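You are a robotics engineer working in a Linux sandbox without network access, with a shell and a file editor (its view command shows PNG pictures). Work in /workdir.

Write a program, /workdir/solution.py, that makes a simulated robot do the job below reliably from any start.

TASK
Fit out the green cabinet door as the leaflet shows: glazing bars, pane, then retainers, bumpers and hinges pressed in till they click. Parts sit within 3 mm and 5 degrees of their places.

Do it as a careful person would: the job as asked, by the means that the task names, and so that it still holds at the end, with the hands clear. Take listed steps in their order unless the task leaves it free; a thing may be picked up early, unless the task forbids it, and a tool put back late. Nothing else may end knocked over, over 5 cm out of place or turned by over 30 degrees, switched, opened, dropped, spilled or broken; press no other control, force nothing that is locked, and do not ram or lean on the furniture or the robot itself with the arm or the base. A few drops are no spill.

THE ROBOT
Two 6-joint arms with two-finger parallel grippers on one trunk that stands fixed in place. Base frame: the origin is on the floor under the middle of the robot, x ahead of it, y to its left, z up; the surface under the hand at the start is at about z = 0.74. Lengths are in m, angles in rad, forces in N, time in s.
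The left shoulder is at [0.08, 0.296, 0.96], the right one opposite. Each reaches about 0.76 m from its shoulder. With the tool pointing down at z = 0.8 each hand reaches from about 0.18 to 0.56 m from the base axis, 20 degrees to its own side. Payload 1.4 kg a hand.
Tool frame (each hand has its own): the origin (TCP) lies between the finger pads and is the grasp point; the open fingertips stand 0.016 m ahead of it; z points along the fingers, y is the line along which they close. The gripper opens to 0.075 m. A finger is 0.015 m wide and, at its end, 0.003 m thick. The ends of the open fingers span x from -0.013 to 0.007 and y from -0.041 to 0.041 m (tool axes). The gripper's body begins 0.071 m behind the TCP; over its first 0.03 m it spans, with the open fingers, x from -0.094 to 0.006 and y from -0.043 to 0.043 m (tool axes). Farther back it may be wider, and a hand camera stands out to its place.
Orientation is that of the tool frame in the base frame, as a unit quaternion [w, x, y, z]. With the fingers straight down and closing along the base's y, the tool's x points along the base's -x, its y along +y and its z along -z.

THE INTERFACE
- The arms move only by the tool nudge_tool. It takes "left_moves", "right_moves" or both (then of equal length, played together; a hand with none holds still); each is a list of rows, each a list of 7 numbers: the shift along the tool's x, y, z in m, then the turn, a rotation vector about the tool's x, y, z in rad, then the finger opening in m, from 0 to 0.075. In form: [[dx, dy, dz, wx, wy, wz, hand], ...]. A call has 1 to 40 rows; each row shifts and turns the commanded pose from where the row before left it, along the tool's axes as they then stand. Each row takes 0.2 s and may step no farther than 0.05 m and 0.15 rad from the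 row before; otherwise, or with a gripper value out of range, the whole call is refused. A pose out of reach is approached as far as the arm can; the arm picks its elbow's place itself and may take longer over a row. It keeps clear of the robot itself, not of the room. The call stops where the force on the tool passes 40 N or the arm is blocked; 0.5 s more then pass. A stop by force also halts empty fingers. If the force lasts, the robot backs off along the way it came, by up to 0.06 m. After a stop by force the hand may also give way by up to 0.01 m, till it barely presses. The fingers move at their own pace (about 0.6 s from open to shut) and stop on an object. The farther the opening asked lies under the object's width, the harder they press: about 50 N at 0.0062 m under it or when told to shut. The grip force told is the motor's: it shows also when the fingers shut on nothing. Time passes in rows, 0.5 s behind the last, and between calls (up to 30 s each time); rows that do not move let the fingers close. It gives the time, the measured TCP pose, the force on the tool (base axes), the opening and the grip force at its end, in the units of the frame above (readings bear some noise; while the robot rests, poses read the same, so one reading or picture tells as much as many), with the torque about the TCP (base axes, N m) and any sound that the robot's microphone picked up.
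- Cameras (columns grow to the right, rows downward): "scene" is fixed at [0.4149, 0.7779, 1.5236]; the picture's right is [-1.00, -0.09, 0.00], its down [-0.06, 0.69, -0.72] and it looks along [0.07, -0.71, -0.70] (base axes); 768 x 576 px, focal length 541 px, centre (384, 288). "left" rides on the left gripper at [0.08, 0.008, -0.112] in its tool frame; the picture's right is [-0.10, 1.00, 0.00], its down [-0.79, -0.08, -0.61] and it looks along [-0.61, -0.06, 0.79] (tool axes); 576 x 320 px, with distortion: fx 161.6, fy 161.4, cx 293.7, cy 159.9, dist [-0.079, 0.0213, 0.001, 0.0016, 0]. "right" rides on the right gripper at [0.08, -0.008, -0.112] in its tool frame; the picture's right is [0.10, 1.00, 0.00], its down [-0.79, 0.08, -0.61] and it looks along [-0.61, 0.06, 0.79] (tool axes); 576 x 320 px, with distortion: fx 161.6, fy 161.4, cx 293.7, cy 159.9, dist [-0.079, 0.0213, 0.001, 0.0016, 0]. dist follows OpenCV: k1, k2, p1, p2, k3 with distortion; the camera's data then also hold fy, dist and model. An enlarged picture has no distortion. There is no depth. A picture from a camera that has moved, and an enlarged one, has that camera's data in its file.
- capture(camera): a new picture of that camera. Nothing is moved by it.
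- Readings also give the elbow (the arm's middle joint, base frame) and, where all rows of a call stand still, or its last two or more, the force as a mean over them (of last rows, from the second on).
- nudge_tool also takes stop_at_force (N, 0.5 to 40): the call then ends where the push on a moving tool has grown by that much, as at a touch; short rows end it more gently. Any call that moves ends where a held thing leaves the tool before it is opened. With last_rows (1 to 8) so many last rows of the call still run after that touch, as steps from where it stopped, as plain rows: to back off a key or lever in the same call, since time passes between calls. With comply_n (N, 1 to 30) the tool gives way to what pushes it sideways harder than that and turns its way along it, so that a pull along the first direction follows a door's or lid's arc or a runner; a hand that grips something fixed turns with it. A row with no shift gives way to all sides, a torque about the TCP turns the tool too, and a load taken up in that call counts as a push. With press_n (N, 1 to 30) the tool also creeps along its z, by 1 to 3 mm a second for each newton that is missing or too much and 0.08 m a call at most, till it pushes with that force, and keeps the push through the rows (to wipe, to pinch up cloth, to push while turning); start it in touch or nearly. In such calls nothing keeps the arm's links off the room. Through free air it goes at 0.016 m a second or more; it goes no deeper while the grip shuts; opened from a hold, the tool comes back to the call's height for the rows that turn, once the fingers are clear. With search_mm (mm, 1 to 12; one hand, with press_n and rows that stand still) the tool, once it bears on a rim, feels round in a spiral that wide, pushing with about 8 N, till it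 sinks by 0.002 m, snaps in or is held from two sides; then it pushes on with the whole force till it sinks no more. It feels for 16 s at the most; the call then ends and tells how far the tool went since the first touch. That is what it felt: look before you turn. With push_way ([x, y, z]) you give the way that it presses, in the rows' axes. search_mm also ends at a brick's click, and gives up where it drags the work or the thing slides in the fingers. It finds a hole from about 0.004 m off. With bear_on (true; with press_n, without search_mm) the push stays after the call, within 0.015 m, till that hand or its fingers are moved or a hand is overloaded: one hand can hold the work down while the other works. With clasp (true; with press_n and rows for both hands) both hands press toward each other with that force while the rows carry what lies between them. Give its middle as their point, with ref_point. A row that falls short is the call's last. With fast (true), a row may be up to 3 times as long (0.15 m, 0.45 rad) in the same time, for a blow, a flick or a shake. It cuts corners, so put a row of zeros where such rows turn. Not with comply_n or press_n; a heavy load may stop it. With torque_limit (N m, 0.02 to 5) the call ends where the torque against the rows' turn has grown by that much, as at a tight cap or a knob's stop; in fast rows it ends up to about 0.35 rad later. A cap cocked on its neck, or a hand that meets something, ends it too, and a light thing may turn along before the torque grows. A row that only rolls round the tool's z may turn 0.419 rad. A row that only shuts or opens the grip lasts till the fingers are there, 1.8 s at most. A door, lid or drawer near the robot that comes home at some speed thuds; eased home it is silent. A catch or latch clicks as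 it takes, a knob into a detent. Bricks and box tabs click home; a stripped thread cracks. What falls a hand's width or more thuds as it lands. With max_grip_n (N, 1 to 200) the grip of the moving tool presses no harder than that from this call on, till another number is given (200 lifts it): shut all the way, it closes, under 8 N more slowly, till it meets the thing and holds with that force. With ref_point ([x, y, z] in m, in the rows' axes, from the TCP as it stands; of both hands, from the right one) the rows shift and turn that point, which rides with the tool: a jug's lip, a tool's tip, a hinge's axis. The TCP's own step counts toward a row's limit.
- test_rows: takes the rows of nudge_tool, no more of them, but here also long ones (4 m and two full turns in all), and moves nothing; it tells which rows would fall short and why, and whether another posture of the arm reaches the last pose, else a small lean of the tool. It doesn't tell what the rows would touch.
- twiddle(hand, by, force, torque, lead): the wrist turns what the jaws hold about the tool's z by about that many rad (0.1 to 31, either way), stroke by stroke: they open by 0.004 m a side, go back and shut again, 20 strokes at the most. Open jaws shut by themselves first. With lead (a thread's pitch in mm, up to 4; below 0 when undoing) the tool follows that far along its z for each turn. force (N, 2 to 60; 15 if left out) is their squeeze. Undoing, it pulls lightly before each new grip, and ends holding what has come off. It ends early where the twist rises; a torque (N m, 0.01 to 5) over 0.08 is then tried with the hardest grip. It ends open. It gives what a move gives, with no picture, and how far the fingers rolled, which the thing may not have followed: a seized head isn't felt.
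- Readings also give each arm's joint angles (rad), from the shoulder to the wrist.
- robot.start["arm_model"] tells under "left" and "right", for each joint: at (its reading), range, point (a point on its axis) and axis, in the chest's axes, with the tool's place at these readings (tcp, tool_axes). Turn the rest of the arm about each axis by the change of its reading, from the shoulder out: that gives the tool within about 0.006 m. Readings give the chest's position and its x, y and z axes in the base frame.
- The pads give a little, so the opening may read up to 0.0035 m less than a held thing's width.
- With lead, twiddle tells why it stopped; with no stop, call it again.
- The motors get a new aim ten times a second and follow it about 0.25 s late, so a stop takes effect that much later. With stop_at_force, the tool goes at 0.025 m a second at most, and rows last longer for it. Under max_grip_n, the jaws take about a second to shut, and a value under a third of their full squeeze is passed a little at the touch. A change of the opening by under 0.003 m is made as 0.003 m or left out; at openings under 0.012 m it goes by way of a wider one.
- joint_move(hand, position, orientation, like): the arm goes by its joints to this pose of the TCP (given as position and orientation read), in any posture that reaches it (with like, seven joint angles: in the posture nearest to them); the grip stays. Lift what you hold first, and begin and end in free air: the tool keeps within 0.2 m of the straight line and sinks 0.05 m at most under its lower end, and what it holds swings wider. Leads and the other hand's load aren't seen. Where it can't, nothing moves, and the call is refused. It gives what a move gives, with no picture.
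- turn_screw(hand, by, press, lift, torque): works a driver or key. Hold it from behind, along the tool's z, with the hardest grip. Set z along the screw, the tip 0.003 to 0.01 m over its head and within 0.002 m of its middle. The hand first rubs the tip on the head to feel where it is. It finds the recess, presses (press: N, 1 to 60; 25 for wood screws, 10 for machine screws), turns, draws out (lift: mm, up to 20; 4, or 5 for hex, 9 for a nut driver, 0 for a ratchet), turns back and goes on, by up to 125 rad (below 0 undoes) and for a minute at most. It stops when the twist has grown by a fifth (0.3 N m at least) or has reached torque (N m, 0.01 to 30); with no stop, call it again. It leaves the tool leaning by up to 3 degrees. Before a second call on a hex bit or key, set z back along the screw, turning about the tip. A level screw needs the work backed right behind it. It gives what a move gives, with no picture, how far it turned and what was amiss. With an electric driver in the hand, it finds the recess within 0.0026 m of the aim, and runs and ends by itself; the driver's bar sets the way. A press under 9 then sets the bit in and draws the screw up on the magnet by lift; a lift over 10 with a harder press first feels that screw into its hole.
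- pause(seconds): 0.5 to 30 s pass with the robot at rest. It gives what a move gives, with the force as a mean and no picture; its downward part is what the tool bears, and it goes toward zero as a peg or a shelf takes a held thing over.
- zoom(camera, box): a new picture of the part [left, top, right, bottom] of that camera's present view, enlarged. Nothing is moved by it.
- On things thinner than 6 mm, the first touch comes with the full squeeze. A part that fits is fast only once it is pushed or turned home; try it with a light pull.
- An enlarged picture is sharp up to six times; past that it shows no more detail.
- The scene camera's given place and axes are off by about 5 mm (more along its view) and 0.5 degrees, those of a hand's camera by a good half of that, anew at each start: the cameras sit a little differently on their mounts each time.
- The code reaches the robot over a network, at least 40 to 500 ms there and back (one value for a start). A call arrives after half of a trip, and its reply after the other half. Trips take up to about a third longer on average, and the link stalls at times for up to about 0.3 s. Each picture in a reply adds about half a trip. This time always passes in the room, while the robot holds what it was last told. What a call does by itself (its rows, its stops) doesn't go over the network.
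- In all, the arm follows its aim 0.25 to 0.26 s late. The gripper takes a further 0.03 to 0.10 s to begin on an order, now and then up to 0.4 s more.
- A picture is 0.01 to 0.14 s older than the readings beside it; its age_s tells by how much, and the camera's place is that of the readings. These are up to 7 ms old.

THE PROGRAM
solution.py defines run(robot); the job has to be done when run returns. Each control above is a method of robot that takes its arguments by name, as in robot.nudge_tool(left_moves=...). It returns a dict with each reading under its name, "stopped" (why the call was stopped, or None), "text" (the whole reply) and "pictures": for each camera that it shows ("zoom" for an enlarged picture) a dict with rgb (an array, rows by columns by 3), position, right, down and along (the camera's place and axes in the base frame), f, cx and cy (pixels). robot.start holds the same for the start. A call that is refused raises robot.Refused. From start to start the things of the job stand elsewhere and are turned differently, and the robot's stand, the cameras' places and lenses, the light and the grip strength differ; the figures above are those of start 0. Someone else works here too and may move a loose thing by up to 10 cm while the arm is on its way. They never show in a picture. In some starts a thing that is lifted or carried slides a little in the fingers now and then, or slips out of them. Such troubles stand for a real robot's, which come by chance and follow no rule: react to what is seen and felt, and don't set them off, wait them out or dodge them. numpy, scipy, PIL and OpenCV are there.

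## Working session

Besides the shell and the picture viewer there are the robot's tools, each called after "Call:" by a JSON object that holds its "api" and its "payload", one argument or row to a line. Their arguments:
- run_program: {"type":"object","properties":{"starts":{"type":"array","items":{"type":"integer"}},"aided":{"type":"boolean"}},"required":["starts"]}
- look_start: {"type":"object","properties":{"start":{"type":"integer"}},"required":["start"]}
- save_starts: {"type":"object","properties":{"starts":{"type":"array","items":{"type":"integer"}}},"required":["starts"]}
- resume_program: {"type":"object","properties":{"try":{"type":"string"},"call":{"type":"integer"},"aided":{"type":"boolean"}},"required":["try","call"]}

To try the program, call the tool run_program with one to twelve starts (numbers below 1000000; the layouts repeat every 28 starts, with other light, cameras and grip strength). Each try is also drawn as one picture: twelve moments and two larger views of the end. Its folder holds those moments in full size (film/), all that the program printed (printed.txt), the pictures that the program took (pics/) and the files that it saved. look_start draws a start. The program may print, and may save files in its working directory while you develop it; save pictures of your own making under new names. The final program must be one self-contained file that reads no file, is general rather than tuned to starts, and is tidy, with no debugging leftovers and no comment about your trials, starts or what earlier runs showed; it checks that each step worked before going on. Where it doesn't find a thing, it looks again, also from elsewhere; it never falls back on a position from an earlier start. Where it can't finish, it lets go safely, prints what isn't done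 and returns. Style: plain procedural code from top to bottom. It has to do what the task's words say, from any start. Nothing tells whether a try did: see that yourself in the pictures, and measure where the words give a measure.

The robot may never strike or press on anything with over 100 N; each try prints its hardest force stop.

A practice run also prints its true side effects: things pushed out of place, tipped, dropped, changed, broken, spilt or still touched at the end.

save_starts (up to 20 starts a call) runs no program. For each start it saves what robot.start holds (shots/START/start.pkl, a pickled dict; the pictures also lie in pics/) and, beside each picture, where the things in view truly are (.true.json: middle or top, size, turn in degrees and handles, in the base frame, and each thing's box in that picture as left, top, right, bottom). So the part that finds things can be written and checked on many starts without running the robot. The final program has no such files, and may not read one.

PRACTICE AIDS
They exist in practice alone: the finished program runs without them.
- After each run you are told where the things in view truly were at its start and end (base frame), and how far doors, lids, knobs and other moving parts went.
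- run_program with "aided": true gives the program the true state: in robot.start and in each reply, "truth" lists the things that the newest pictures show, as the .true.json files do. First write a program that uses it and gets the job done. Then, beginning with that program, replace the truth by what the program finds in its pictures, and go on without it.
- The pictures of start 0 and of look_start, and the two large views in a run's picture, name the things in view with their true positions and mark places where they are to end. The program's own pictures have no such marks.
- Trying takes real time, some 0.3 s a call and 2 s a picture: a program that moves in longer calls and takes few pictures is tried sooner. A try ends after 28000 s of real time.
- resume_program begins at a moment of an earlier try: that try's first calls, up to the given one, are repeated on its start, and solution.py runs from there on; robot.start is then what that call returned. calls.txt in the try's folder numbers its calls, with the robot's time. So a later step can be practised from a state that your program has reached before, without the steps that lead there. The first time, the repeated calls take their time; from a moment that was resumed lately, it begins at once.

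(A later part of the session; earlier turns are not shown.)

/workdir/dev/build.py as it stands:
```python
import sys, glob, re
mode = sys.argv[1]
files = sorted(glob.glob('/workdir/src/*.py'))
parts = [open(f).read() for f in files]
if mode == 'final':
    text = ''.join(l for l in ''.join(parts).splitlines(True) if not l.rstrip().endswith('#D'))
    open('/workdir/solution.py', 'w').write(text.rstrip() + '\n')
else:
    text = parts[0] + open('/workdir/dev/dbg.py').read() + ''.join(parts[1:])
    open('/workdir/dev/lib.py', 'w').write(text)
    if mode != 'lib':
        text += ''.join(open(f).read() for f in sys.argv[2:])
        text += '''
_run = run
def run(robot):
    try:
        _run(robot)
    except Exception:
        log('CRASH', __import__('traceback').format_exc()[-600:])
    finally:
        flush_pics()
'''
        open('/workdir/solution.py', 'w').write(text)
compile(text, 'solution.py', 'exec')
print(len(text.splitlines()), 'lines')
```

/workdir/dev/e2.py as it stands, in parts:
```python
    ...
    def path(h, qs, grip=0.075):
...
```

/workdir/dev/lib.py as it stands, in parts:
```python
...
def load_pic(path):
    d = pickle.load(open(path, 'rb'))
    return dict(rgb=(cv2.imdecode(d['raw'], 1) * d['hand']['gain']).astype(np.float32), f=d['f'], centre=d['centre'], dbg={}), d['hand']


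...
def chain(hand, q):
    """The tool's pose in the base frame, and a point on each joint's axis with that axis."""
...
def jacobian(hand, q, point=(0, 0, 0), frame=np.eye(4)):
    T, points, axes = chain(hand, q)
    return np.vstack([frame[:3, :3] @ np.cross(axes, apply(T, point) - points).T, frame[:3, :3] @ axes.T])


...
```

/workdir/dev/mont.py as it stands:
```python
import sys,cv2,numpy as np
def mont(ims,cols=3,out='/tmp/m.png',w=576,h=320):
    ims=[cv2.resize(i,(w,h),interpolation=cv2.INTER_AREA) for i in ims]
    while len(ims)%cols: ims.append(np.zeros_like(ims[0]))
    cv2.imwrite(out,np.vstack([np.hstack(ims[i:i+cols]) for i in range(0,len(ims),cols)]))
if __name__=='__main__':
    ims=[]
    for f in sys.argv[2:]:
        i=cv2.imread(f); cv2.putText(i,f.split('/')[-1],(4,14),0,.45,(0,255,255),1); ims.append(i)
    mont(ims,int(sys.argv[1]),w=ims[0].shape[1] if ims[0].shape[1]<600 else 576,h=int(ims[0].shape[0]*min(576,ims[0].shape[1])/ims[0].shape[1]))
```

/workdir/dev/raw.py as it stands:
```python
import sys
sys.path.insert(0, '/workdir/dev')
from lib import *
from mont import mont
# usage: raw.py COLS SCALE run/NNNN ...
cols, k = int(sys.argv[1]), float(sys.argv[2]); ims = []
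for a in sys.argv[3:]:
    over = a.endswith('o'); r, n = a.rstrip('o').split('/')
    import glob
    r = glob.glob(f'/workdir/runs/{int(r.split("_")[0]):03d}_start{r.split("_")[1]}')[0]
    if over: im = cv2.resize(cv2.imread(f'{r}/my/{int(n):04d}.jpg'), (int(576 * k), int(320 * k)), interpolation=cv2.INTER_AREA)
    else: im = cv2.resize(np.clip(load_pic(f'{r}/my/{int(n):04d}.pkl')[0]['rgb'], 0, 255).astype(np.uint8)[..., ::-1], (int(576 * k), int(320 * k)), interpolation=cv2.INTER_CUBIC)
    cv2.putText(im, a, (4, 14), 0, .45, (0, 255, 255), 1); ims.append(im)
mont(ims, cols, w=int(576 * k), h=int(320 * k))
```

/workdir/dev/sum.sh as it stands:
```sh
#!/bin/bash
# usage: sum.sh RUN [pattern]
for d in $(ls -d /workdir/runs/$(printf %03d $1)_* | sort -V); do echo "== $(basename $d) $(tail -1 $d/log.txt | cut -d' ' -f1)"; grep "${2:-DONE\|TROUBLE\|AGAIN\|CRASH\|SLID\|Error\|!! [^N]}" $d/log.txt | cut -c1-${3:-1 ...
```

```bash
cd /workdir; dev/sum.sh 60 "TROUBLE\|AGAIN\|SLID\|thud\|force on\|CRASH\|DONE\|TEST\|STAGED\|Trouble" 150
```

```text
== 060_start56 529/791s
86/127s DONE long bar 0 0 11 y-90 t0
141/208s DONE short bar 0 -41 11 y-90 t0
174/261s STAGED [-104.5 150.8 28.2] -102 161 29 y-140 t90
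207/310s STAGED [-185. 0. 0.] -184 1 7 y-180 t90
236/355s STAGED [-104.5 150.8 28.2] -105 162 28 y83 t180
259/389s SLID short bar [-1. -0.2 0.4 0.4 14.3 -0.9]
270/406s STAGED [-185. 0. 0.] -183 0 6 y1 t180
299/452s STAGED [-104.5 150.8 28.2] -105 162 29 y-70 t90
331/500s STAGED [-185. 0. 0.] -183 1 7 y180 t90
361/543s STAGED [-11. 270.5 0. ] -15 273 7 y-91 t90
362/545s TEST 3
415/632s STAGED [-104.5 150.8 28.2] -108 165 28 y-97 t0
447/679s STAGED [-185. 0. 0.] -183 -1 6 y-180 t0
529/791s DONE short bar 0 41 11 y-90 t0
== 060_start57 619/812s
81/109s DONE long bar 1 0 11 y-90 t0
138/182s DONE short bar -1 -41 11 y-90 t0
171/230s STAGED [-104.5 150.8 28.2] -102 161 29 y178 t90
201/270s STAGED [-185. 0. 0.] -184 1 7 y-180 t90
233/312s STAGED [-38.3 306.8 -0.2] -40 308 7 y-88 t90
234/314s TEST 1
270/365s STAGED [-104.5 150.8 28.2] -105 161 28 y82 t180
292/395s SLID short bar [-1.6 0. -0.1 -0.1 19. 3.7]
302/408s STAGED [-185. 0. 0.] -183 -2 6 y1 t180
336/459s STAGED [-104.5 150.8 28.2] -103 161 29 y-64 t90
369/504s STAGED [-185. 0. 0.] -184 1 7 y-180 t90
402/553s STAGED [-104.5 150.8 28.2] -103 157 28 y-97 t0
433/594s STAGED [-185. 0. 0.] -181 -2 6 y-180 t0
514/693s AGAIN
565/751s AGAIN
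619/812s DONE short bar 1 41 11 y-90 t0
== 060_start59 
85/114s DONE long bar 0 1 11 y-90 t0
138/182s DONE short bar -1 -40 11 y-90 t0
171/231s STAGED [-104.5 150.8 28.2] -100 164 29 y134 t90
202/272s STAGED [-185. 0. 0.] -181 3 7 y179 t90
218/290s SLID short bar [0.4 -0.1 -2. -1.8 35.7 6.1]
233/317s STAGED [-104.5 150.8 28.2] -102 161 28 y79 t180
266/360s STAGED [-185. 0. 0.] None
298/402s STAGED [-79.8 342. -0.1] -77 341 6 y96 t180
299/404s TEST 2
323/435s SLID short bar [-1.6 -0.2 0.3 -1.4 16.9 0.8]
338/459s STAGED [-104.5 150.8 28.2] -99 162 29 y-58 t90
369/500s STAGED [-185. 0. 0.] -184 3 7 y-178 t90
387/525s TROUBLE a part slipped out of the left hand ['-1 1 11 y-90 t0', '-1 -40 11 y-90 t0', '-148 31 7 y-180 t90']
438/597s TROUBLE the fingers would not settle round the short bar ['-1 1 11 y-90 t0', '-1 -40 11 y-90 t0', '-148 31 7 y-180 t90']
487/666s TROUBLE the fingers would not settle round the short bar ['-1 1 11 y-90 t0', '-1 -40 11 y-90 t0', '-148 31 7 y-180 t90']
535/734s TROUBLE the fingers would not settle round the short bar ['-1 1 11 y-90 t0', '-1 -40 11 y-90 t0', '-148 31 7 y-180 t90']
584/803s TROUBLE the fingers would not settle round the short bar ['-1 1 11 y-90 t0', '-1 -40 11 y-90 t0', '-148 31 7 y-180 t90']
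636/877s TROUBLE the fingers would not settle round the short bar ['-1 1 11 y-90 t0', '-1 -40 11 y-90 t0', '-148 31 7 y-180 t90']
684/945s TROUBLE the fingers would not settle round the short bar ['-1 1 11 y-90 t0', '-1 -40 11 y-90 t0', '-148 31 7 y-180 t90']
732/1014s TROUBLE the fingers would not settle round the short bar ['-1 1 11 y-90 t0', '-1 -40 11 y-90 t0', '-148 31 7 y-180 t90']
783/1087s TROUBLE the fingers would not settle round the short bar ['-1 1 11 y-90 t0', '-1 -40 11 y-90 t0', '-148 31 7 y-180 t90']
828/1151s TROUBLE the fingers would not settle round the short bar ['-1 1 11 y-90 t0', '-1 -40 11 y-90 t0', '-148 31 7 y-180 t90']
828/1151s CRASH Traceback (most recent call last):
 raise Trouble('the %s could not be fitted' % kind['name'])
<run_path>.Trouble: the short bar could not be fitted
== 060_start60 
83/116s DONE long bar 0 -1 11 y-90 t0
91/130s TROUBLE the short bar is no longer where it was ['0 -1 11 y-90 t0', '-33 303 6 y-86 t0', '-109 384 6 y-92 t0']
157/218s DONE short bar 0 -40 11 y-90 t0
171/240s CRASH ))
 raise Trouble('a part slipped out of the %s hand' % hand['name'])
<run_path>.Trouble: a part slipped out of the left hand
== 060_start62 538/746s
76/106s DONE long bar 1 1 11 y-90 t0
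131/179s DONE short bar 0 -41 11 y-90 t0
165/230s STAGED [-104.5 150.8 28.2] -100 162 29 y149 t90
196/271s STAGED [-185. 0. 0.] -186 3 7 y180 t90
226/315s STAGED [-104.5 150.8 28.2] -104 165 28 y83 t180
258/358s STAGED [-185. 0. 0.] None
290/400s STAGED [-52.6 302.1 -0.3] None
291/402s TEST 2
330/458s STAGED [-104.5 150.8 28.2] -104 165 29 y-76 t90
359/498s STAGED [-185. 0. 0.] -183 4 7 y-180 t90
394/552s STAGED [-104.5 150.8 28.2] -103 161 28 y-98 t0
423/590s STAGED [-185. 0. 0.] -181 0 6 y-179 t0
446/620s SLID short bar [-1.9 0. -14.1 -3.2 157.7 3.4]
446/620s TROUBLE the short bar has slid too far in the fingers ['0 0 11 y-90 t0', '-184 4 88 y-179 t9', '0 -41 11 y-90 t0']
538/746s DONE short bar 0 41 11 y-90 t0
```

```bash
cd /workdir; python3 dev/build.py dev; nproc; uptime
```

```text
1632 lines
2
 13:26:29 up 11:21,  0 users,  load average: 0.14, 0.12, 0.10
```

Call:
{"api": "run_program", "payload": {
  "starts": [119,120,121,122,123,124,125,126,127,128,129,130],
  "aided": true
}}

```text
start 119: the program ran to its end; ended at 1191 s after 686 calls; force stops 0; side effects: none; picture: runs/061_start119/film.png
truly, at the start (base frame, m): long glazing bar middle [0.498, 0.176, 0.746], turned 2.0 degrees; short glazing bar middle [0.507, 0.228, 0.746], turned -77.0 degrees; short glazing bar middle [0.47, 0.292, 0.746], turned -87.0 degrees; clear pane middle [0.653, -0.369, 0.757], turned 16.0 degrees; glass retainer middle [0.351, 0.417, 0.758], turned -101.0 degrees; glass retainer middle [0.402, 0.407, 0.758], turned -101.0 degrees; glass retainer middle [0.453, 0.397, 0.758], turned -101.0 degrees; glass retainer middle [0.342, 0.37, 0.758], turned -101.0 degrees; stem bumper middle [0.393, 0.36, 0.757], turned -101.0 degrees; stem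 bumper middle [0.444, 0.35, 0.757], turned -101.0 degrees; cup hinge middle [0.684, 0.263, 0.78], turned -68.0 degrees; cup hinge middle [0.681, 0.395, 0.78], turned -78.0 degrees; fittings block middle [0.397, 0.383, 0.748], turned -101.0 degrees; green door frame middle [0.535, -0.05, 0.751], turned -90.0 degrees
truly, at the end (base frame, m): long glazing bar middle [0.534, -0.049, 0.751], turned -90.0 degrees; short glazing bar middle [0.535, -0.008, 0.751], turned -90.0 degrees; short glazing bar middle [0.535, -0.09, 0.751], turned -90.0 degrees; clear pane middle [0.534, -0.05, 0.774], turned 90.0 degrees; glass retainer middle [0.621, -0.049, 0.765], turned -153.0 degrees; glass retainer middle [0.534, 0.088, 0.765], turned -140.0 degrees; glass retainer middle [0.447, -0.049, 0.765], turned -155.0 degrees; glass retainer middle [0.534, -0.186, 0.765], turned -175.0 degrees; stem bumper middle [0.429, -0.204, 0.763], turned -163.0 degrees; stem bumper middle [0.429, 0.106, 0.763], turned -137.0 degrees; cup hinge middle [0.641, -0.159, 0.79], turned -90.0 degrees; cup hinge middle [0.641, 0.061, 0.79], turned -90.0 degrees; fittings block middle [0.397, 0.381, 0.748], turned -102.0 degrees

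start 120: the program ran to its end; ended at 1172 s after 675 calls; force stops 0; side effects: none; picture: runs/061_start120/film.png
truly, at the start (base frame, m): long glazing bar middle [0.538, 0.179, 0.746], turned 1.0 degrees; short glazing bar middle [0.498, 0.254, 0.746], turned -86.0 degrees; short glazing bar middle [0.482, 0.306, 0.746], turned -93.0 degrees; clear pane middle [0.536, -0.371, 0.757], turned -12.0 degrees; glass retainer middle [0.459, 0.408, 0.758], turned -90.0 degrees; glass retainer middle [0.511, 0.408, 0.758], turned -90.0 degrees; glass retainer middle [0.563, 0.408, 0.758], turned -90.0 degrees; glass retainer middle [0.459, 0.36, 0.758], turned -90.0 degrees; stem bumper middle [0.511, 0.36, 0.757], turned -90.0 degrees; stem bumper middle [0.563, 0.36, 0.757], turned -90.0 degrees; cup hinge middle [0.669, 0.266, 0.78], turned -112.0 degrees; cup hinge middle [0.626, 0.366, 0.78], turned -101.0 degrees; green door frame middle [0.535, -0.05, 0.751], turned -90.0 degrees; fittings block middle [0.511, 0.384, 0.748], turned -90.0 degrees
truly, at the end (base frame, m): long glazing bar middle [0.535, -0.05, 0.751], turned -90.0 degrees; short glazing bar middle [0.535, -0.009, 0.751], turned -90.0 degrees; short glazing bar middle [0.536, -0.091, 0.751], turned -90.0 degrees; clear pane middle [0.535, -0.051, 0.774], turned 90.0 degrees; glass retainer middle [0.622, -0.05, 0.765], turned -133.0 degrees; glass retainer middle [0.534, 0.087, 0.765], turned -125.0 degrees; glass retainer middle [0.448, -0.05, 0.765], turned -143.0 degrees; glass retainer middle [0.535, -0.187, 0.765], turned -144.0 degrees; stem bumper middle [0.43, -0.205, 0.763], turned -150.0 degrees; stem bumper middle [0.429, 0.105, 0.763], turned -124.0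 degrees; cup hinge middle [0.642, 0.06, 0.79], turned -90.0 degrees; cup hinge middle [0.642, -0.16, 0.79], turned -90.0 degrees; fittings block middle [0.507, 0.384, 0.748], turned -90.0 degrees
Trying again: a part slipped out of the right hand.

start 121: the program ran to its end; ended at 888 s after 635 calls; force stops 0; side effects: none; picture: runs/061_start121/film.png
truly, at the start (base frame, m): long glazing bar middle [0.508, 0.186, 0.746], turned -6.0 degrees; short glazing bar middle [0.502, 0.243, 0.746], turned -83.0 degrees; short glazing bar middle [0.505, 0.287, 0.746], turned -90.0 degrees; clear pane middle [0.532, -0.401, 0.757], turned 16.0 degrees; glass retainer middle [0.448, 0.393, 0.758], turned -77.0 degrees; glass retainer middle [0.499, 0.404, 0.758], turned -77.0 degrees; glass retainer middle [0.55, 0.416, 0.758], turned -77.0 degrees; glass retainer middle [0.459, 0.346, 0.758], turned -77.0 degrees; stem bumper middle [0.509, 0.357, 0.757], turned -77.0 degrees; stem bumper middle [0.56, 0.369, 0.757], turned -77.0 degrees; cup hinge middle [0.634, 0.258, 0.78], turned -97.0 degrees; cup hinge middle [0.696, 0.376, 0.78], turned -110.0 degrees; green door frame middle [0.535, -0.05, 0.751], turned -90.0 degrees; fittings block middle [0.504, 0.381, 0.748], turned -77.0 degrees
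truly, at the end (base frame, m): long glazing bar middle [0.535, -0.05, 0.751], turned -90.0 degrees; short glazing bar middle [0.535, -0.091, 0.751], turned -90.0 degrees; short glazing bar middle [0.535, -0.009, 0.751], turned -90.0 degrees; clear pane middle [0.535, -0.05, 0.774], turned 90.0 degrees; glass retainer middle [0.535, -0.187, 0.765], turned -134.0 degrees; glass retainer middle [0.535, 0.087, 0.765], turned -114.0 degrees; glass retainer middle [0.448, -0.05, 0.765], turned -130.0 degrees; glass retainer middle [0.622, -0.05, 0.765], turned -114.0 degrees; stem bumper middle [0.43, -0.205, 0.763], turned -136.0 degrees; stem bumper middle [0.43, 0.105, 0.763], turned -112.0 degrees; cup hinge middle [0.642, -0.16, 0.79], turned -90.0 degrees; cup hinge middle [0.642, 0.06, 0.79], turned -90.0 degrees; fittings block middle [0.501, 0.38, 0.748], turned -78.0 degrees

start 122: the program ran to its end; ended at 1110 s after 707 calls; force stops 0; side effects: none; picture: runs/061_start122/film.png
truly, at the start (base frame, m): long glazing bar middle [0.493, 0.182, 0.746], turned -3.0 degrees; short glazing bar middle [0.604, 0.236, 0.746], turned -94.0 degrees; short glazing bar middle [0.517, 0.291, 0.746], turned -96.0 degrees; clear pane middle [0.465, -0.407, 0.757], turned -1.0 degrees; glass retainer middle [0.388, 0.431, 0.758], turned -107.0 degrees; glass retainer middle [0.438, 0.416, 0.758], turned -107.0 degrees; glass retainer middle [0.488, 0.401, 0.758], turned -107.0 degrees; glass retainer middle [0.374, 0.386, 0.758], turned -107.0 degrees; stem bumper middle [0.424, 0.37, 0.757], turned -107.0 degrees; stem bumper middle [0.474, 0.355, 0.757], turned -107.0 degrees; cup hinge middle [0.726, 0.227, 0.78], turned -107.0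 degrees; cup hinge middle [0.594, 0.411, 0.78], turned -72.0 degrees; fittings block middle [0.431, 0.393, 0.748], turned -107.0 degrees; green door frame middle [0.535, -0.05, 0.751], turned -90.0 degrees
truly, at the end (base frame, m): long glazing bar middle [0.535, -0.051, 0.751], turned -90.0 degrees; short glazing bar middle [0.535, -0.01, 0.751], turned -90.0 degrees; short glazing bar middle [0.535, -0.091, 0.751], turned -90.0 degrees; clear pane middle [0.535, -0.05, 0.774], turned 90.0 degrees; glass retainer middle [0.622, -0.051, 0.765], turned -160.0 degrees; glass retainer middle [0.535, 0.087, 0.765], turned -151.0 degrees; glass retainer middle [0.448, -0.05, 0.765], turned -162.0 degrees; glass retainer middle [0.534, -0.187, 0.765], turned -168.0 degrees; stem bumper middle [0.429, -0.205, 0.763], turned -171.0 degrees; stem bumper middle [0.43, 0.105, 0.763], turned -143.0 degrees; cup hinge middle [0.643, 0.059, 0.79], turned -90.0 degrees; cup hinge middle [0.642, -0.161, 0.79], turned -90.0 degrees; fittings block middle [0.429, 0.393, 0.748], turned -107.0 degrees

start 123: the program ran to its end; ended at 943 s after 715 calls; force stops 0; side effects: none; picture: runs/061_start123/film.png
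truly, at the start (base frame, m): long glazing bar middle [0.409, 0.208, 0.746], turned 2.0 degrees; short glazing bar middle [0.546, 0.169, 0.746], turned -88.0 degrees; short glazing bar middle [0.474, 0.291, 0.746], turned -101.0 degrees; clear pane middle [0.496, -0.365, 0.757], turned 14.0 degrees; glass retainer middle [0.414, 0.412, 0.758], turned -89.0 degrees; glass retainer middle [0.466, 0.413, 0.758], turned -89.0 degrees; glass retainer middle [0.518, 0.413, 0.758], turned -89.0 degrees; glass retainer middle [0.415, 0.364, 0.758], turned -89.0 degrees; stem bumper middle [0.467, 0.365, 0.757], turned -89.0 degrees; stem bumper middle [0.518, 0.365, 0.757], turned -89.0 degrees; cup hinge middle [0.653, 0.265, 0.78], turned -96.0 degrees; cup hinge middle [0.662, 0.363, 0.78], turned -123.0 degrees; green door frame middle [0.535, -0.05, 0.751], turned -90.0 degrees; fittings block middle [0.466, 0.389, 0.748], turned -89.0 degrees
truly, at the end (base frame, m): long glazing bar middle [0.535, -0.049, 0.751], turned -90.0 degrees; short glazing bar middle [0.535, -0.008, 0.751], turned -90.0 degrees; short glazing bar middle [0.535, -0.09, 0.751], turned -90.0 degrees; clear pane middle [0.534, -0.05, 0.774], turned 90.0 degrees; glass retainer middle [0.621, -0.049, 0.765], turned -138.0 degrees; glass retainer middle [0.534, 0.088, 0.765], turned -127.0 degrees; glass retainer middle [0.447, -0.049, 0.765], turned -146.0 degrees; glass retainer middle [0.534, -0.186, 0.765], turned -145.0 degrees; stem bumper middle [0.429, -0.204, 0.763], turned -150.0 degrees; stem bumper middle [0.429, 0.106, 0.763], turned -124.0 degrees; cup hinge middle [0.641, -0.159, 0.79], turned -90.0 degrees; cup hinge middle [0.642, 0.061, 0.79], turned -90.0 degrees; fittings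 block middle [0.461, 0.389, 0.748], turned -90.0 degrees
Trying again: a part slipped out of the left hand.

start 124: the program ran to its end; ended at 1128 s after 628 calls; force stops 0; side effects: none; picture: runs/061_start124/film.png
truly, at the start (base frame, m): long glazing bar middle [0.52, 0.194, 0.746], turned 4.0 degrees; short glazing bar middle [0.51, 0.247, 0.746], turned -82.0 degrees; short glazing bar middle [0.497, 0.317, 0.746], turned -107.0 degrees; clear pane middle [0.43, -0.381, 0.757], turned 22.0 degrees; glass retainer middle [0.451, 0.433, 0.758], turned -90.0 degrees; glass retainer middle [0.503, 0.433, 0.758], turned -90.0 degrees; glass retainer middle [0.555, 0.433, 0.758], turned -90.0 degrees; glass retainer middle [0.451, 0.385, 0.758], turned -90.0 degrees; stem bumper middle [0.503, 0.385, 0.757], turned -90.0 degrees; stem bumper middle [0.555, 0.385, 0.757], turned -90.0 degrees; cup hinge middle [0.702, 0.256, 0.78], turned -106.0 degrees; cup hinge middle [0.674, 0.364, 0.78], turned -85.0 degrees; green door frame middle [0.535, -0.05, 0.751], turned -90.0 degrees; fittings block middle [0.503, 0.409, 0.748], turned -90.0 degrees
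truly, at the end (base frame, m): long glazing bar middle [0.536, -0.051, 0.751], turned -90.0 degrees; short glazing bar middle [0.536, -0.009, 0.751], turned -90.0 degrees; short glazing bar middle [0.536, -0.092, 0.751], turned -90.0 degrees; clear pane middle [0.537, -0.052, 0.774], turned 90.0 degrees; glass retainer middle [0.623, -0.051, 0.765], turned -143.0 degrees; glass retainer middle [0.535, 0.086, 0.765], turned -130.0 degrees; glass retainer middle [0.449, -0.051, 0.765], turned -145.0 degrees; glass retainer middle [0.536, -0.188, 0.765], turned -146.0 degrees; stem bumper middle [0.431, -0.206, 0.763], turned -151.0 degrees; stem bumper middle [0.43, 0.104, 0.763], turned -127.0 degrees; cup hinge middle [0.643, 0.059, 0.79], turned -90.0 degrees; cup hinge middle [0.643, -0.161, 0.79], turned -90.0 degrees; fittings block middle [0.498, 0.407, 0.748], turned -91.0 degrees

start 125: the program ran to its end; ended at 1095 s after 658 calls; force stops 0; side effects: none; picture: runs/061_start125/film.png
truly, at the start (base frame, m): long glazing bar middle [0.564, 0.177, 0.746], turned 3.0 degrees; short glazing bar middle [0.381, 0.236, 0.746], turned -81.0 degrees; short glazing bar middle [0.502, 0.288, 0.746], turned -85.0 degrees; clear pane middle [0.504, -0.356, 0.757], turned 5.0 degrees; glass retainer middle [0.393, 0.434, 0.758], turned -112.0 degrees; glass retainer middle [0.442, 0.415, 0.758], turned -112.0 degrees; glass retainer middle [0.49, 0.396, 0.758], turned -112.0 degrees; glass retainer middle [0.376, 0.389, 0.758], turned -112.0 degrees; stem bumper middle [0.424, 0.37, 0.757], turned -112.0 degrees; stem bumper middle [0.473, 0.351, 0.757], turned -112.0 degrees; cup hinge middle [0.745, 0.23, 0.78], turned -113.0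 degrees; cup hinge middle [0.632, 0.32, 0.78], turned -110.0 degrees; green door frame middle [0.535, -0.05, 0.751], turned -90.0 degrees; fittings block middle [0.433, 0.392, 0.748], turned -112.0 degrees
truly, at the end (base frame, m): long glazing bar middle [0.535, -0.049, 0.751], turned -90.0 degrees; short glazing bar middle [0.535, -0.008, 0.751], turned -90.0 degrees; short glazing bar middle [0.536, -0.091, 0.751], turned -90.0 degrees; clear pane middle [0.535, -0.05, 0.774], turned 90.0 degrees; glass retainer middle [0.622, -0.049, 0.765], turned -166.0 degrees; glass retainer middle [0.534, 0.087, 0.765], turned -154.0 degrees; glass retainer middle [0.448, -0.05, 0.765], turned -166.0 degrees; glass retainer middle [0.536, -0.187, 0.765], turned -171.0 degrees; stem bumper middle [0.431, -0.205, 0.763], turned -177.0 degrees; stem bumper middle [0.429, 0.105, 0.763], turned -147.0 degrees; cup hinge middle [0.642, 0.061, 0.79], turned -90.0 degrees; cup hinge middle [0.643, -0.159, 0.79], turned -90.0 degrees; fittings block middle [0.431, 0.392, 0.748], turned -113.0 degrees

start 126: the program ran to its end; ended at 880 s after 604 calls; force stops 0; side effects: none; picture: runs/061_start126/film.png
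truly, at the start (base frame, m): long glazing bar middle [0.471, 0.196, 0.746], turned 2.0 degrees; short glazing bar middle [0.554, 0.238, 0.746], turned -93.0 degrees; short glazing bar middle [0.476, 0.288, 0.746], turned -96.0 degrees; clear pane middle [0.645, -0.394, 0.757], turned -29.0 degrees; glass retainer middle [0.458, 0.429, 0.758], turned -106.0 degrees; glass retainer middle [0.508, 0.415, 0.758], turned -106.0 degrees; glass retainer middle [0.558, 0.401, 0.758], turned -106.0 degrees; glass retainer middle [0.445, 0.383, 0.758], turned -106.0 degrees; stem bumper middle [0.495, 0.369, 0.757], turned -106.0 degrees; stem bumper middle [0.545, 0.354, 0.757], turned -106.0 degrees; cup hinge middle [0.691, 0.283, 0.78], turned -93.0 degrees; cup hinge middle [0.647, 0.398, 0.78], turned -71.0 degrees; green door frame middle [0.535, -0.05, 0.751], turned -90.0 degrees; fittings block middle [0.501, 0.392, 0.748], turned -106.0 degrees
truly, at the end (base frame, m): long glazing bar middle [0.536, -0.051, 0.751], turned -90.0 degrees; short glazing bar middle [0.535, -0.009, 0.751], turned -90.0 degrees; short glazing bar middle [0.536, -0.092, 0.751], turned -90.0 degrees; clear pane middle [0.536, -0.051, 0.774], turned 90.0 degrees; glass retainer middle [0.622, -0.05, 0.765], turned -156.0 degrees; glass retainer middle [0.535, 0.087, 0.765], turned -145.0 degrees; glass retainer middle [0.448, -0.051, 0.765], turned -160.0 degrees; glass retainer middle [0.535, -0.187, 0.765], turned -165.0 degrees; stem bumper middle [0.43, -0.206, 0.763], turned -171.0 degrees; stem bumper middle [0.43, 0.104, 0.763], turned -143.0 degrees; cup hinge middle [0.642, 0.06, 0.79], turned -90.0 degrees; cup hinge middle [0.643, -0.16, 0.79], turned -90.0 degrees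; fittings block middle [0.496, 0.392, 0.748], turned -107.0 degrees

start 127: the program ran to its end; ended at 821 s after 586 calls; force stops 0; side effects: none; picture: runs/061_start127/film.png
truly, at the start (base frame, m): long glazing bar middle [0.596, 0.166, 0.746], turned 4.0 degrees; short glazing bar middle [0.425, 0.256, 0.746], turned -90.0 degrees; short glazing bar middle [0.482, 0.306, 0.746], turned -94.0 degrees; clear pane middle [0.511, -0.365, 0.757], turned 10.0 degrees; glass retainer middle [0.43, 0.415, 0.758], turned -92.0 degrees; glass retainer middle [0.482, 0.413, 0.758], turned -92.0 degrees; glass retainer middle [0.534, 0.412, 0.758], turned -92.0 degrees; glass retainer middle [0.429, 0.367, 0.758], turned -92.0 degrees; stem bumper middle [0.481, 0.365, 0.757], turned -92.0 degrees; stem bumper middle [0.533, 0.364, 0.757], turned -92.0 degrees; cup hinge middle [0.65, 0.274, 0.78], turned -87.0 degrees; cup hinge middle [0.614, 0.395, 0.78], turned -114.0 degrees; green door frame middle [0.535, -0.05, 0.751], turned -90.0 degrees; fittings block middle [0.482, 0.389, 0.748], turned -92.0 degrees
truly, at the end (base frame, m): long glazing bar middle [0.534, -0.049, 0.751], turned -90.0 degrees; short glazing bar middle [0.534, -0.09, 0.751], turned -90.0 degrees; short glazing bar middle [0.535, -0.008, 0.751], turned -90.0 degrees; clear pane middle [0.534, -0.05, 0.774], turned 90.0 degrees; glass retainer middle [0.621, -0.049, 0.765], turned -140.0 degrees; glass retainer middle [0.534, 0.088, 0.765], turned -127.0 degrees; glass retainer middle [0.447, -0.049, 0.765], turned -145.0 degrees; glass retainer middle [0.534, -0.186, 0.765], turned -147.0 degrees; stem bumper middle [0.429, -0.204, 0.763], turned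 -152.0 degrees; stem bumper middle [0.429, 0.106, 0.763], turned -125.0 degrees; cup hinge middle [0.642, 0.061, 0.79], turned -90.0 degrees; cup hinge middle [0.642, -0.159, 0.79], turned -90.0 degrees; fittings block middle [0.475, 0.39, 0.748], turned -91.0 degrees

start 128: the program ran to its end; ended at 824 s after 593 calls; force stops 0; side effects: none; picture: runs/061_start128/film.png
truly, at the start (base frame, m): long glazing bar middle [0.534, 0.185, 0.746], turned -6.0 degrees; short glazing bar middle [0.496, 0.246, 0.746], turned -81.0 degrees; short glazing bar middle [0.478, 0.299, 0.746], turned -93.0 degrees; clear pane middle [0.588, -0.392, 0.757], turned -17.0 degrees; glass retainer middle [0.371, 0.402, 0.758], turned -63.0 degrees; glass retainer middle [0.417, 0.425, 0.758], turned -63.0 degrees; glass retainer middle [0.464, 0.448, 0.758], turned -63.0 degrees; glass retainer middle [0.392, 0.359, 0.758], turned -63.0 degrees; stem bumper middle [0.439, 0.382, 0.757], turned -63.0 degrees; stem bumper middle [0.485, 0.405, 0.757], turned -63.0 degrees; cup hinge middle [0.641, 0.257, 0.78], turned -101.0 degrees; cup hinge middle [0.732, 0.331, 0.78], turned -96.0 degrees; fittings block middle [0.428, 0.403, 0.748], turned -63.0 degrees; green door frame middle [0.535, -0.05, 0.751], turned -90.0 degrees
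truly, at the end (base frame, m): long glazing bar middle [0.534, -0.049, 0.751], turned -90.0 degrees; short glazing bar middle [0.534, -0.09, 0.751], turned -90.0 degrees; short glazing bar middle [0.534, -0.008, 0.751], turned -90.0 degrees; clear pane middle [0.534, -0.05, 0.774], turned 90.0 degrees; glass retainer middle [0.534, -0.186, 0.765], turned -127.0 degrees; glass retainer middle [0.534, 0.088, 0.765], turned -106.0 degrees; glass retainer middle [0.447, -0.049, 0.765], turned -126.0 degrees; glass retainer middle [0.621, -0.049, 0.765], turned -103.0 degrees; stem bumper middle [0.429, -0.204, 0.763], turned -129.0 degrees; stem bumper middle [0.429, 0.106, 0.763], turned -105.0 degrees; cup hinge middle [0.641, -0.159, 0.79], turned -90.0 degrees; cup hinge middle [0.641, 0.061, 0.79], turned -90.0 degrees; fittings block middle [0.425, 0.404, 0.748], turned -63.0 degrees

start 129: the program ran to its end; ended at 868 s after 636 calls; force stops 1, the hardest at 40 N; side effects: none; picture: runs/061_start129/film.png
truly, at the start (base frame, m): long glazing bar middle [0.545, 0.184, 0.746], turned 5.0 degrees; short glazing bar middle [0.502, 0.25, 0.746], turned -88.0 degrees; short glazing bar middle [0.478, 0.302, 0.746], turned -104.0 degrees; clear pane middle [0.609, -0.37, 0.757], turned -14.0 degrees; glass retainer middle [0.321, 0.417, 0.758], turned -90.0 degrees; glass retainer middle [0.373, 0.417, 0.758], turned -90.0 degrees; glass retainer middle [0.425, 0.418, 0.758], turned -90.0 degrees; glass retainer middle [0.321, 0.369, 0.758], turned -90.0 degrees; stem bumper middle [0.373, 0.369, 0.757], turned -90.0 degrees; stem bumper middle [0.425, 0.37, 0.757], turned -90.0 degrees; cup hinge middle [0.658, 0.267,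 0.78], turned -81.0 degrees; cup hinge middle [0.499, 0.416, 0.78], turned -104.0 degrees; fittings block middle [0.373, 0.393, 0.748], turned -90.0 degrees; green door frame middle [0.535, -0.05, 0.751], turned -90.0 degrees
truly, at the end (base frame, m): long glazing bar middle [0.534, -0.049, 0.751], turned -90.0 degrees; short glazing bar middle [0.535, -0.091, 0.751], turned -90.0 degrees; short glazing bar middle [0.534, -0.008, 0.751], turned -90.0 degrees; clear pane middle [0.535, -0.05, 0.774], turned 90.0 degrees; glass retainer middle [0.621, -0.049, 0.765], turned -152.0 degrees; glass retainer middle [0.534, 0.088, 0.765], turned -132.0 degrees; glass retainer middle [0.447, -0.049, 0.765], turned -147.0 degrees; glass retainer middle [0.534, -0.186, 0.765], turned 179.0 degrees; stem bumper middle [0.429, -0.204, 0.763], turned -152.0 degrees; stem bumper middle [0.429, 0.106, 0.763], turned -127.0 degrees; cup hinge middle [0.641, 0.061, 0.79], turned -90.0 degrees; cup hinge middle [0.641, -0.159, 0.79], turned -90.0 degrees; fittings block middle [0.374, 0.391, 0.748], turned -87.0 degrees
Trying again: the left arm was stopped.

start 130: the program ran to its end; ended at 1169 s after 668 calls; force stops 0; side effects: none; picture: runs/061_start130/film.png
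truly, at the start (base frame, m): long glazing bar middle [0.48, 0.181, 0.746], turned 4.0 degrees; short glazing bar middle [0.465, 0.231, 0.746], turned -94.0 degrees; short glazing bar middle [0.439, 0.272, 0.746], turned -87.0 degrees; clear pane middle [0.596, -0.376, 0.757], turned 21.0 degrees; glass retainer middle [0.426, 0.412, 0.758], turned -104.0 degrees; glass retainer middle [0.476, 0.4, 0.758], turned -104.0 degrees; glass retainer middle [0.527, 0.388, 0.758], turned -104.0 degrees; glass retainer middle [0.414, 0.366, 0.758], turned -104.0 degrees; stem bumper middle [0.465, 0.354, 0.757], turned -104.0 degrees; stem bumper middle [0.515, 0.341, 0.757], turned -104.0 degrees; cup hinge middle [0.61, 0.252, 0.78], turned -86.0 degrees; cup hinge middle [0.689, 0.256, 0.78], turned -100.0 degrees; fittings block middle [0.471, 0.377, 0.748], turned -104.0 degrees; green door frame middle [0.535, -0.05, 0.751], turned -90.0 degrees
truly, at the end (base frame, m): long glazing bar middle [0.536, -0.051, 0.751], turned -90.0 degrees; short glazing bar middle [0.536, -0.092, 0.751], turned -90.0 degrees; short glazing bar middle [0.535, -0.01, 0.751], turned -90.0 degrees; clear pane middle [0.535, -0.051, 0.774], turned 90.0 degrees; glass retainer middle [0.622, -0.051, 0.765], turned -154.0 degrees; glass retainer middle [0.536, 0.087, 0.765], turned -142.0 degrees; glass retainer middle [0.448, -0.05, 0.765], turned -156.0 degrees; glass retainer middle [0.535, -0.187, 0.765], turned -163.0 degrees; stem bumper middle [0.43, -0.205, 0.763], turned -167.0 degrees; stem bumper middle [0.431, 0.105, 0.763], turned -137.0 degrees; cup hinge middle [0.642, -0.161, 0.79], turned -90.0 degrees; cup hinge middle [0.643, 0.059, 0.79], turned -90.0 degrees; fittings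 block middle [0.467, 0.377, 0.748], turned -104.0 degrees
```

```bash
cd /workdir; dev/sum.sh 61 "TROUBLE\|AGAIN\|SLID\|thud\|force on\|CRASH" 150
```

```text
== 061_start119 684/1184s
== 061_start120 673/1166s
218/366s AGAIN
274/456s TROUBLE a part slipped out of the right hand ['-15 -319 17 y-11 t0']
297/493s SLID pane [-2.3 -0.2 -21.4 -1.3 -1.3 3.1]
648/1121s SLID hinge [5. -0.4 -19.5 -2.9 -5.3 1.6]
== 061_start121 633/882s
262/342s SLID pane [-0.9 0.3 -5.6 -0.9 -1.7 0.1]
== 061_start122 705/1104s
125/192s AGAIN
507/779s SLID retainer [0.8 -0.1 2.9 13.5 -33.9 -0. ]
== 061_start123 713/937s
187/237s TROUBLE a part slipped out of the left hand ['0 1 11 y-90 t0', '-7 201 7 y-93 t90', '0 -40 11 y-90 t0']
347/433s SLID pane [1. 0.3 -3.4 0.5 0.1 -0.7]
== 061_start124 626/1121s
411/731s SLID retainer [0.5 -0.4 1.6 -0.2 -14.6 -0. ]
572/1019s SLID hinge [0.3 1.1 -17.7 8.6 -6.4 -6.9]
== 061_start125 656/1088s
217/344s SLID short bar [-1. -0.4 -2.1 -1. 38.8 -0.2]
== 061_start126 602/874s
== 061_start127 584/816s
375/524s SLID retainer [0.2 -0.1 1.9 11.1 10.6 0. ]
== 061_start128 591/819s
== 061_start129 634/862s
513/694s  !! stopped in row 4 (left hand): the force on the tool passed its limit at 40 N (the readings are from after the stop); the commanded pose i
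513/694s TROUBLE the left arm was stopped ['123 317 40 y-81 t0', '-36 462 40 y-106 t2']
== 061_start130 666/1163s
168/290s AGAIN
```

```bash
cd /workdir; cp -r src dev/src_061; grep -n "^50[0-9]/\|^51[0-9]/\|^52[0-9]/\|^53[0-9]/" runs/061_start129/log.txt | cut -c1-330; sed -n 505,516p runs/061_start129/calls.txt | cut -c1-200
```

```text
379:500/677s  part 1.0 34 [-38.6 467.6 0.3] [0.7 1.2 0.3 0.2 -0. -40.4] 0.94
380:501/677s PICK left hinge [-38.6 467.6 0.3] yaw -14 tilt 29
381:506/684s  part 0.96 82 [-40.1 469.2 0.4] [-1.8 1.1 0.1 0.2 1.9 2. ] 0.93
382:508/686s  part 0.95 111 [-40.2 469.2 0.4] [-0.2 0. 0. 0.2 2.9 -5.6] 0.93
383:511/691s  grasp miss [1. 0.5 0. ]
384:512/692s  width 0.0173 49.5 [27.8 -0.5 44.7]
385:513/694s  !! stopped in row 4 (left hand): the force on the tool passed its limit at 40 N (the readings are from after the stop); the commanded pose is now the measured one []
386:513/694s TROUBLE the left arm was stopped ['123 317 40 y-81 t0', '-36 462 40 y-106 t2']
387:517/699s  hover [0.3 10.1 9.9 -32.7 4.4 -1.8]
388:528/715s  part 1.0 32 [-27.1 469.3 0.1] [0.3 0.2 0.1 0.1 -0. -33.3] 0.93
389:529/715s PICK left hinge [-27.1 469.3 0.1] yaw -14 tilt 29
390:532/720s  part 0.99 105 [-28.1 469.5 0.1] [-1.1 -0. -0. -0.1 2.5 -2.4] 0.97
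391:534/722s  part 0.97 114 [-27.9 468.9 0.3] [0.3 -0.6 0.1 -0.2 3. -0. ] 0.95
392:538/728s  grasp miss [0.3 1.7 -1.1]
393:539/729s  width 0.0173 49.8 [26.7 -1.8 44. ]
505 684.0 s nudge_tool
506 684.0 s zoom
507 686.0 s nudge_tool
508 686.0 s zoom
509 687.3 s nudge_tool
510 688.5 s nudge_tool
511 690.7 s nudge_tool
512 691.9 s nudge_tool
513 693.5 s nudge_tool
514 695.3 s nudge_tool
515 696.1 s joint_move
516 697.1 s nudge_tool
```

```bash
cd /workdir; grep -c . runs/061_start129/film/* 2>/dev/null | head -0; ls runs/061_start129/film | head -20; python3 dev/raw.py 2 1.2 61_129/500 61_129/506 61_129/508 61_129/528; python3 - <<'E'
import sys; sys.path.insert(0,'dev')
from lib import *
p,h=load_pic('runs/061_start129/my/0508.pkl')
print(h['q']*1e3, h['limits']*1e3)
T,pts,ax=chain(h,h['q']); print(T[:3,3]*1e3, pts*1e3)
print(np.linalg.svd(jacobian(h,h['q']))[1]*1e3)
E
```

```text
00_0s.png
01_41s.png
02_76s.png
03_100s.png
04_144s.png
05_205s.png
06_289s.png
07_407s.png
08_564s.png
09_659s.png
10_771s.png
11_868s.png
[-312.9  666.  1717.1  340.7 1288.3 -511.1] [[-2583.1  3019.4]
 [-1535.9  2059.5]
 [   34.9  3054.3]
 [-1535.9  1535.9]
 [   34.9  3106.7]
 [-2059.5  2059.5]]
[503.1 416.5 796.3] [[  60.   300.1  919.1]
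 [  79.   306.3  960. ]
 [ 234.3  356.4 1167.5]
 [ 436.   421.7 1031. ]
 [ 498.9  442.   979.3]
 [ 480.7  425.8  932.3]]
[1873.8 1429.8 1002.5  293.7  255.1  134.6]
```

View /tmp/m.png

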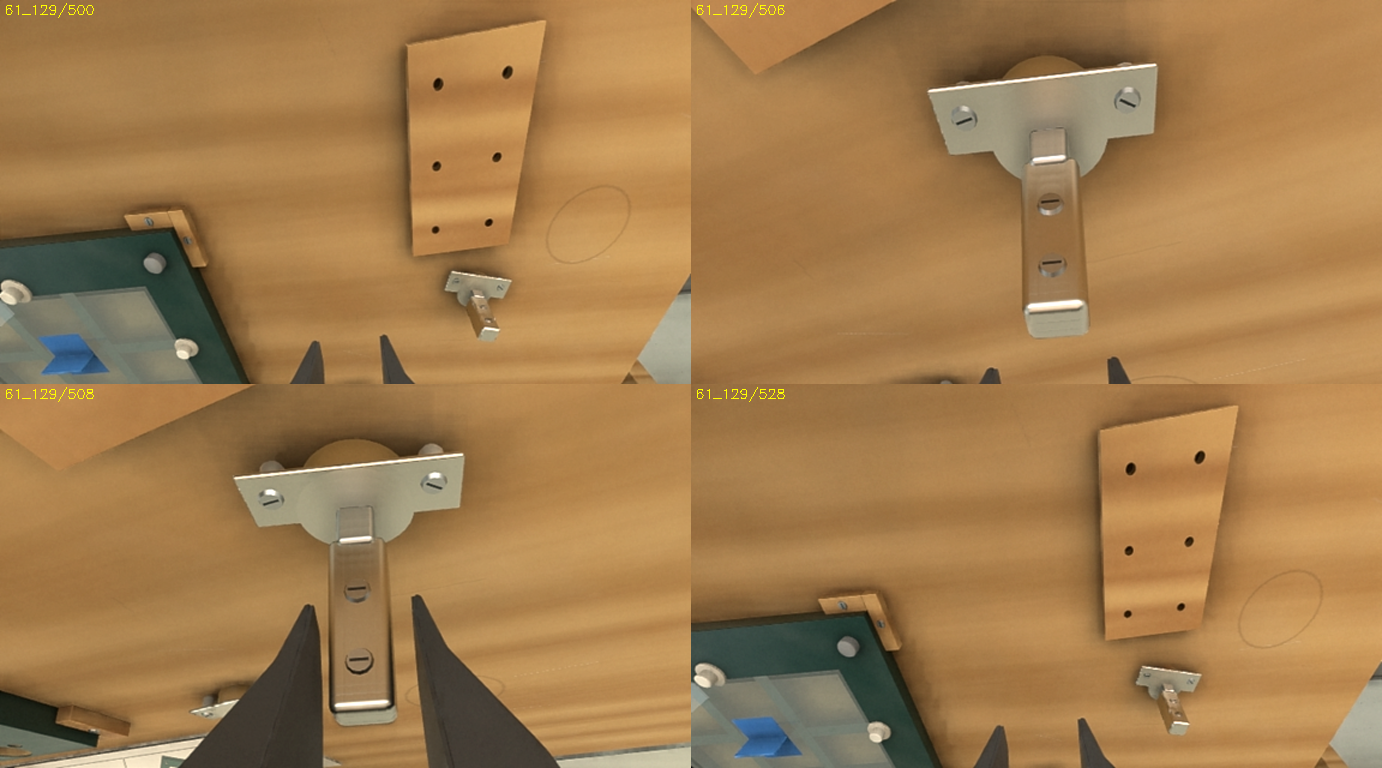

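```bash
cd /workdir; ls -a runs/061_start129 | head -30; grep -h "passed its limit" runs/0[3-6]*/log.txt | wc -l; for f in runs/0[3-6]*/log.txt; do grep -B2 "passed its limit" $f | grep -v "passed its\|^--" | cut -c1-110 | tail -2 | sed "s|^|$(basename $(dirname $f)) |"; done | tail -40
```

```text
.
..
calls.txt
ck_carried0.pkl
ck_carried1.pkl
ck_carried10.pkl
ck_carried11.pkl
ck_carried2.pkl
ck_carried3.pkl
ck_carried4.pkl
ck_carried5.pkl
ck_carried6.pkl
ck_carried7.pkl
ck_carried8.pkl
ck_carried9.pkl
ck_done1.pkl
ck_done10.pkl
ck_done11.pkl
ck_done12.pkl
ck_done2.pkl
ck_done3.pkl
ck_done4.pkl
ck_done5.pkl
ck_done6.pkl
ck_done7.pkl
ck_done8.pkl
ck_done9.pkl
film
film.png
log.txt
2
056_start58 687/982s  !! stopped in row 6 (left hand): the arm was blocked (hand on something outside); the commanded pose
056_start58 688/983s  press 44 3 [0. 0.4 1. 1.1 -4.4 2.3] 0.0142 -105 154 23 y-141 t1
061_start129 511/691s  grasp miss [1. 0.5 0. ]
061_start129 512/692s  width 0.0173 49.5 [27.8 -0.5 44.7]
```

```bash
cd /workdir; cat > solution.py <<'E'
def run(robot):
    print(robot.start['text'][:900])
    robot.capture(camera='scene')
    robot.capture(camera='left')
E
```

```text
(no output)
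```

Call:
{"api": "resume_program", "payload": {
  "try": "061_start129",
  "call": 513,
  "aided": true
}}

```text
start 129: the program ran to its end; ended at 694 s after 2 calls; force stops 1, the hardest at 40 N; side effects: cup hinge1 is still touched; picture: runs/062_start129/film.png
truly, at the start (base frame, m): long glazing bar middle [0.545, 0.184, 0.746], turned 5.0 degrees; short glazing bar middle [0.502, 0.25, 0.746], turned -88.0 degrees; short glazing bar middle [0.478, 0.302, 0.746], turned -104.0 degrees; clear pane middle [0.609, -0.37, 0.757], turned -14.0 degrees; glass retainer middle [0.321, 0.417, 0.758], turned -90.0 degrees; glass retainer middle [0.373, 0.417, 0.758], turned -90.0 degrees; glass retainer middle [0.425, 0.418, 0.758], turned -90.0 degrees; glass retainer middle [0.321, 0.369, 0.758], turned -90.0 degrees; stem bumper middle [0.373, 0.369, 0.757], turned -90.0 degrees; stem bumper middle [0.425, 0.37, 0.757], turned -90.0 degrees; cup hinge middle [0.658, 0.267, 0.78], turned -81.0 degrees; cup hinge middle [0.499, 0.416, 0.78], turned -104.0 degrees; fittings block middle [0.373, 0.393, 0.748], turned -90.0 degrees; green door frame middle [0.535, -0.05, 0.751], turned -90.0 degrees
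truly, at the end (base frame, m): long glazing bar middle [0.534, -0.049, 0.751], turned -90.0 degrees; short glazing bar middle [0.535, -0.091, 0.751], turned -90.0 degrees; short glazing bar middle [0.534, -0.008, 0.751], turned -90.0 degrees; clear pane middle [0.535, -0.05, 0.774], turned 90.0 degrees; glass retainer middle [0.621, -0.049, 0.765], turned -152.0 degrees; glass retainer middle [0.534, 0.088, 0.765], turned -132.0 degrees; glass retainer middle [0.447, -0.049, 0.765], turned -147.0 degrees; glass retainer middle [0.534, -0.186, 0.765], turned 179.0 degrees; stem bumper middle [0.429, -0.204, 0.763], turned -152.0 degrees; stem bumper middle [0.429, 0.106, 0.763], turned -127.0 degrees; cup hinge middle [0.658, 0.267, 0.78], turned -81.0 degrees; cup hinge middle [0.499, 0.413, 0.78], turned -106.0 degrees; fittings block middle [0.374, 0.391, 0.748], turned -87.0 degrees
clock: 693.5
left_position: [0.5007, 0.4135, 0.8158]
left_orientation: [0.239, 0.127, 0.961, -0.049]
left_wrist_force: [0.0, -0.5, 0.5]
left_wrist_torque: [0.02, 0.03, 0.02]
left_grip_width: 0.0187
left_grip_force: 0.2
left_joint angles: [-0.311, 0.625, 0.0, 1.695, 0.415, 1.281, -0.513]
left_elbow: [0.2261, 0.3531, 1.1739]
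right_position: [0.3263, -0.4147, 0.9956]
right_orientation: [0.092, 0.233, 0.968, 0.001]
right_wrist_force: [0.1, -0.4, -1.0]
right_wrist_torque: [0.02, -0.01, -0.01]
right_grip_width: 0.0236
right_grip_force: 0.1
right_joint angles: [-0.435, 0.07, 0.0, 1.676, 1.215, 1.534, 0.042]
right_elbow: [0.095, -0.3161, 1.2231]
left joints allow a turn about the tool's z of: [1.571, -2.618]
chest position: [-0.0, 0.0001, 0.96]
chest axes: [[1.0, 0.0, 0.0], [0.0, 1.0, 0.0], [0.0, 0.0, 1.0]]
stops so far: 5, the hardest at 40 N
stopped in row 4 (left hand): the force on the tool
```

```bash
cd /workdir; python3 dev/build.py final; ls runs/062_start129/pics
```

```text
1510 lines
564_scene.json
564_scene.png
565_left.json
565_left.png
```

```bash
cd /workdir; python3 -m pyflakes solution.py 2>&1 | head; awk 'length>120{print FILENAME": "FNR": "length}' solution.py; grep -n "log(\|DBG\|#D\|checkpoint\|pickle\|truth\|true_part\|open(" solution.py; python3 - <<'E'
import ast,re,collections
src=open('solution.py').read(); t=ast.parse(src)
names=collections.Counter(n.id for n in ast.walk(t) if isinstance(n,ast.Name) and isinstance(n.ctx,ast.Load))
for n in t.body:
    if isinstance(n,ast.FunctionDef) and not names[n.name]: print('unused fn',n.name)
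    if isinstance(n,ast.Assign):
        for x in ast.walk(n.targets[0]):
            if isinstance(x,ast.Name) and not names[x.id]: print('unused',x.id)
for f in ast.walk(t):
    if isinstance(f,ast.FunctionDef):
        loads={n.id for n in ast.walk(f) if isinstance(n,ast.Name) and isinstance(n.ctx,ast.Load)}
        stores={n.id for n in ast.walk(f) if isinstance(n,ast.Name) and isinstance(n.ctx,ast.Store)}|{a.arg for a in f.args.args}
        for s in stores-loads-{'_'}: print('unused local',f.name,s)
E
grep -n "^\s*$" solution.py | wc -l; head -12 solution.py
```

```text
python3.13: No module named pyflakes
491:    level = np.log(rgb + 6)
492:    return np.stack([1 - (level[..., 0] - level[..., 2]) / 0.77, level[..., 1] - np.log(136)], -1)
656:    green = np.log((rgb[..., 1] + 6) / (rgb[..., 0] + 6))
unused fn run
unused local near_down rub
285
import cv2
import numpy as np
from scipy.spatial import ConvexHull
from scipy.spatial.transform import Rotation

MM = 1e-3
UP = np.array([0.0, 0.0, 1.0])


# ---------------------------------------------------------------- poses

def unit(vector):
```

```bash
cd /workdir; grep -h "Error\|Refused" runs/0[3-6]*/log.txt runs/0[3-6]*/printed.txt | cut -c1-140 | sort | uniq -c | sort -rn | head; grep -h "TROUBLE" runs/03[0-7]*/log.txt runs/05[5-7]*/log.txt runs/061*/log.txt | sed 's/^[^ ]* //; s/\[.*//' | sort | uniq -c | sort -rn
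```

```text
      8 TypeError: slice indices must be integers or None or have an __index__ method
      1 IndexError: list index out of range
     12 TROUBLE the short bar would not go in 
     10 TROUBLE no hinge was found 
      9 TROUBLE no long bar was found 
      6 TROUBLE a part slipped out of the left hand 
      5 TROUBLE the short bar is no longer where it was 
      3 TROUBLE the long bar is no longer where it was 
      3 TROUBLE a pose is out of reach 
      3 TROUBLE a part slipped out of the right hand 
      2 TROUBLE the toppled hinge is no longer where it was 
      2 TROUBLE the pane is no longer where it was 
      2 TROUBLE the long bar would not go in 
      1 TROUBLE the toppled hinge is not in the fingers 
      1 TROUBLE the short bar has slid too far in the fingers 
      1 TROUBLE the long bar is out of reach 
      1 TROUBLE the left arm was stopped 
      1 TROUBLE the hinge is out of reach 
      1 TROUBLE no bumper was found 
      1 SETUP TROUBLE a part slipped out of the left hand
```

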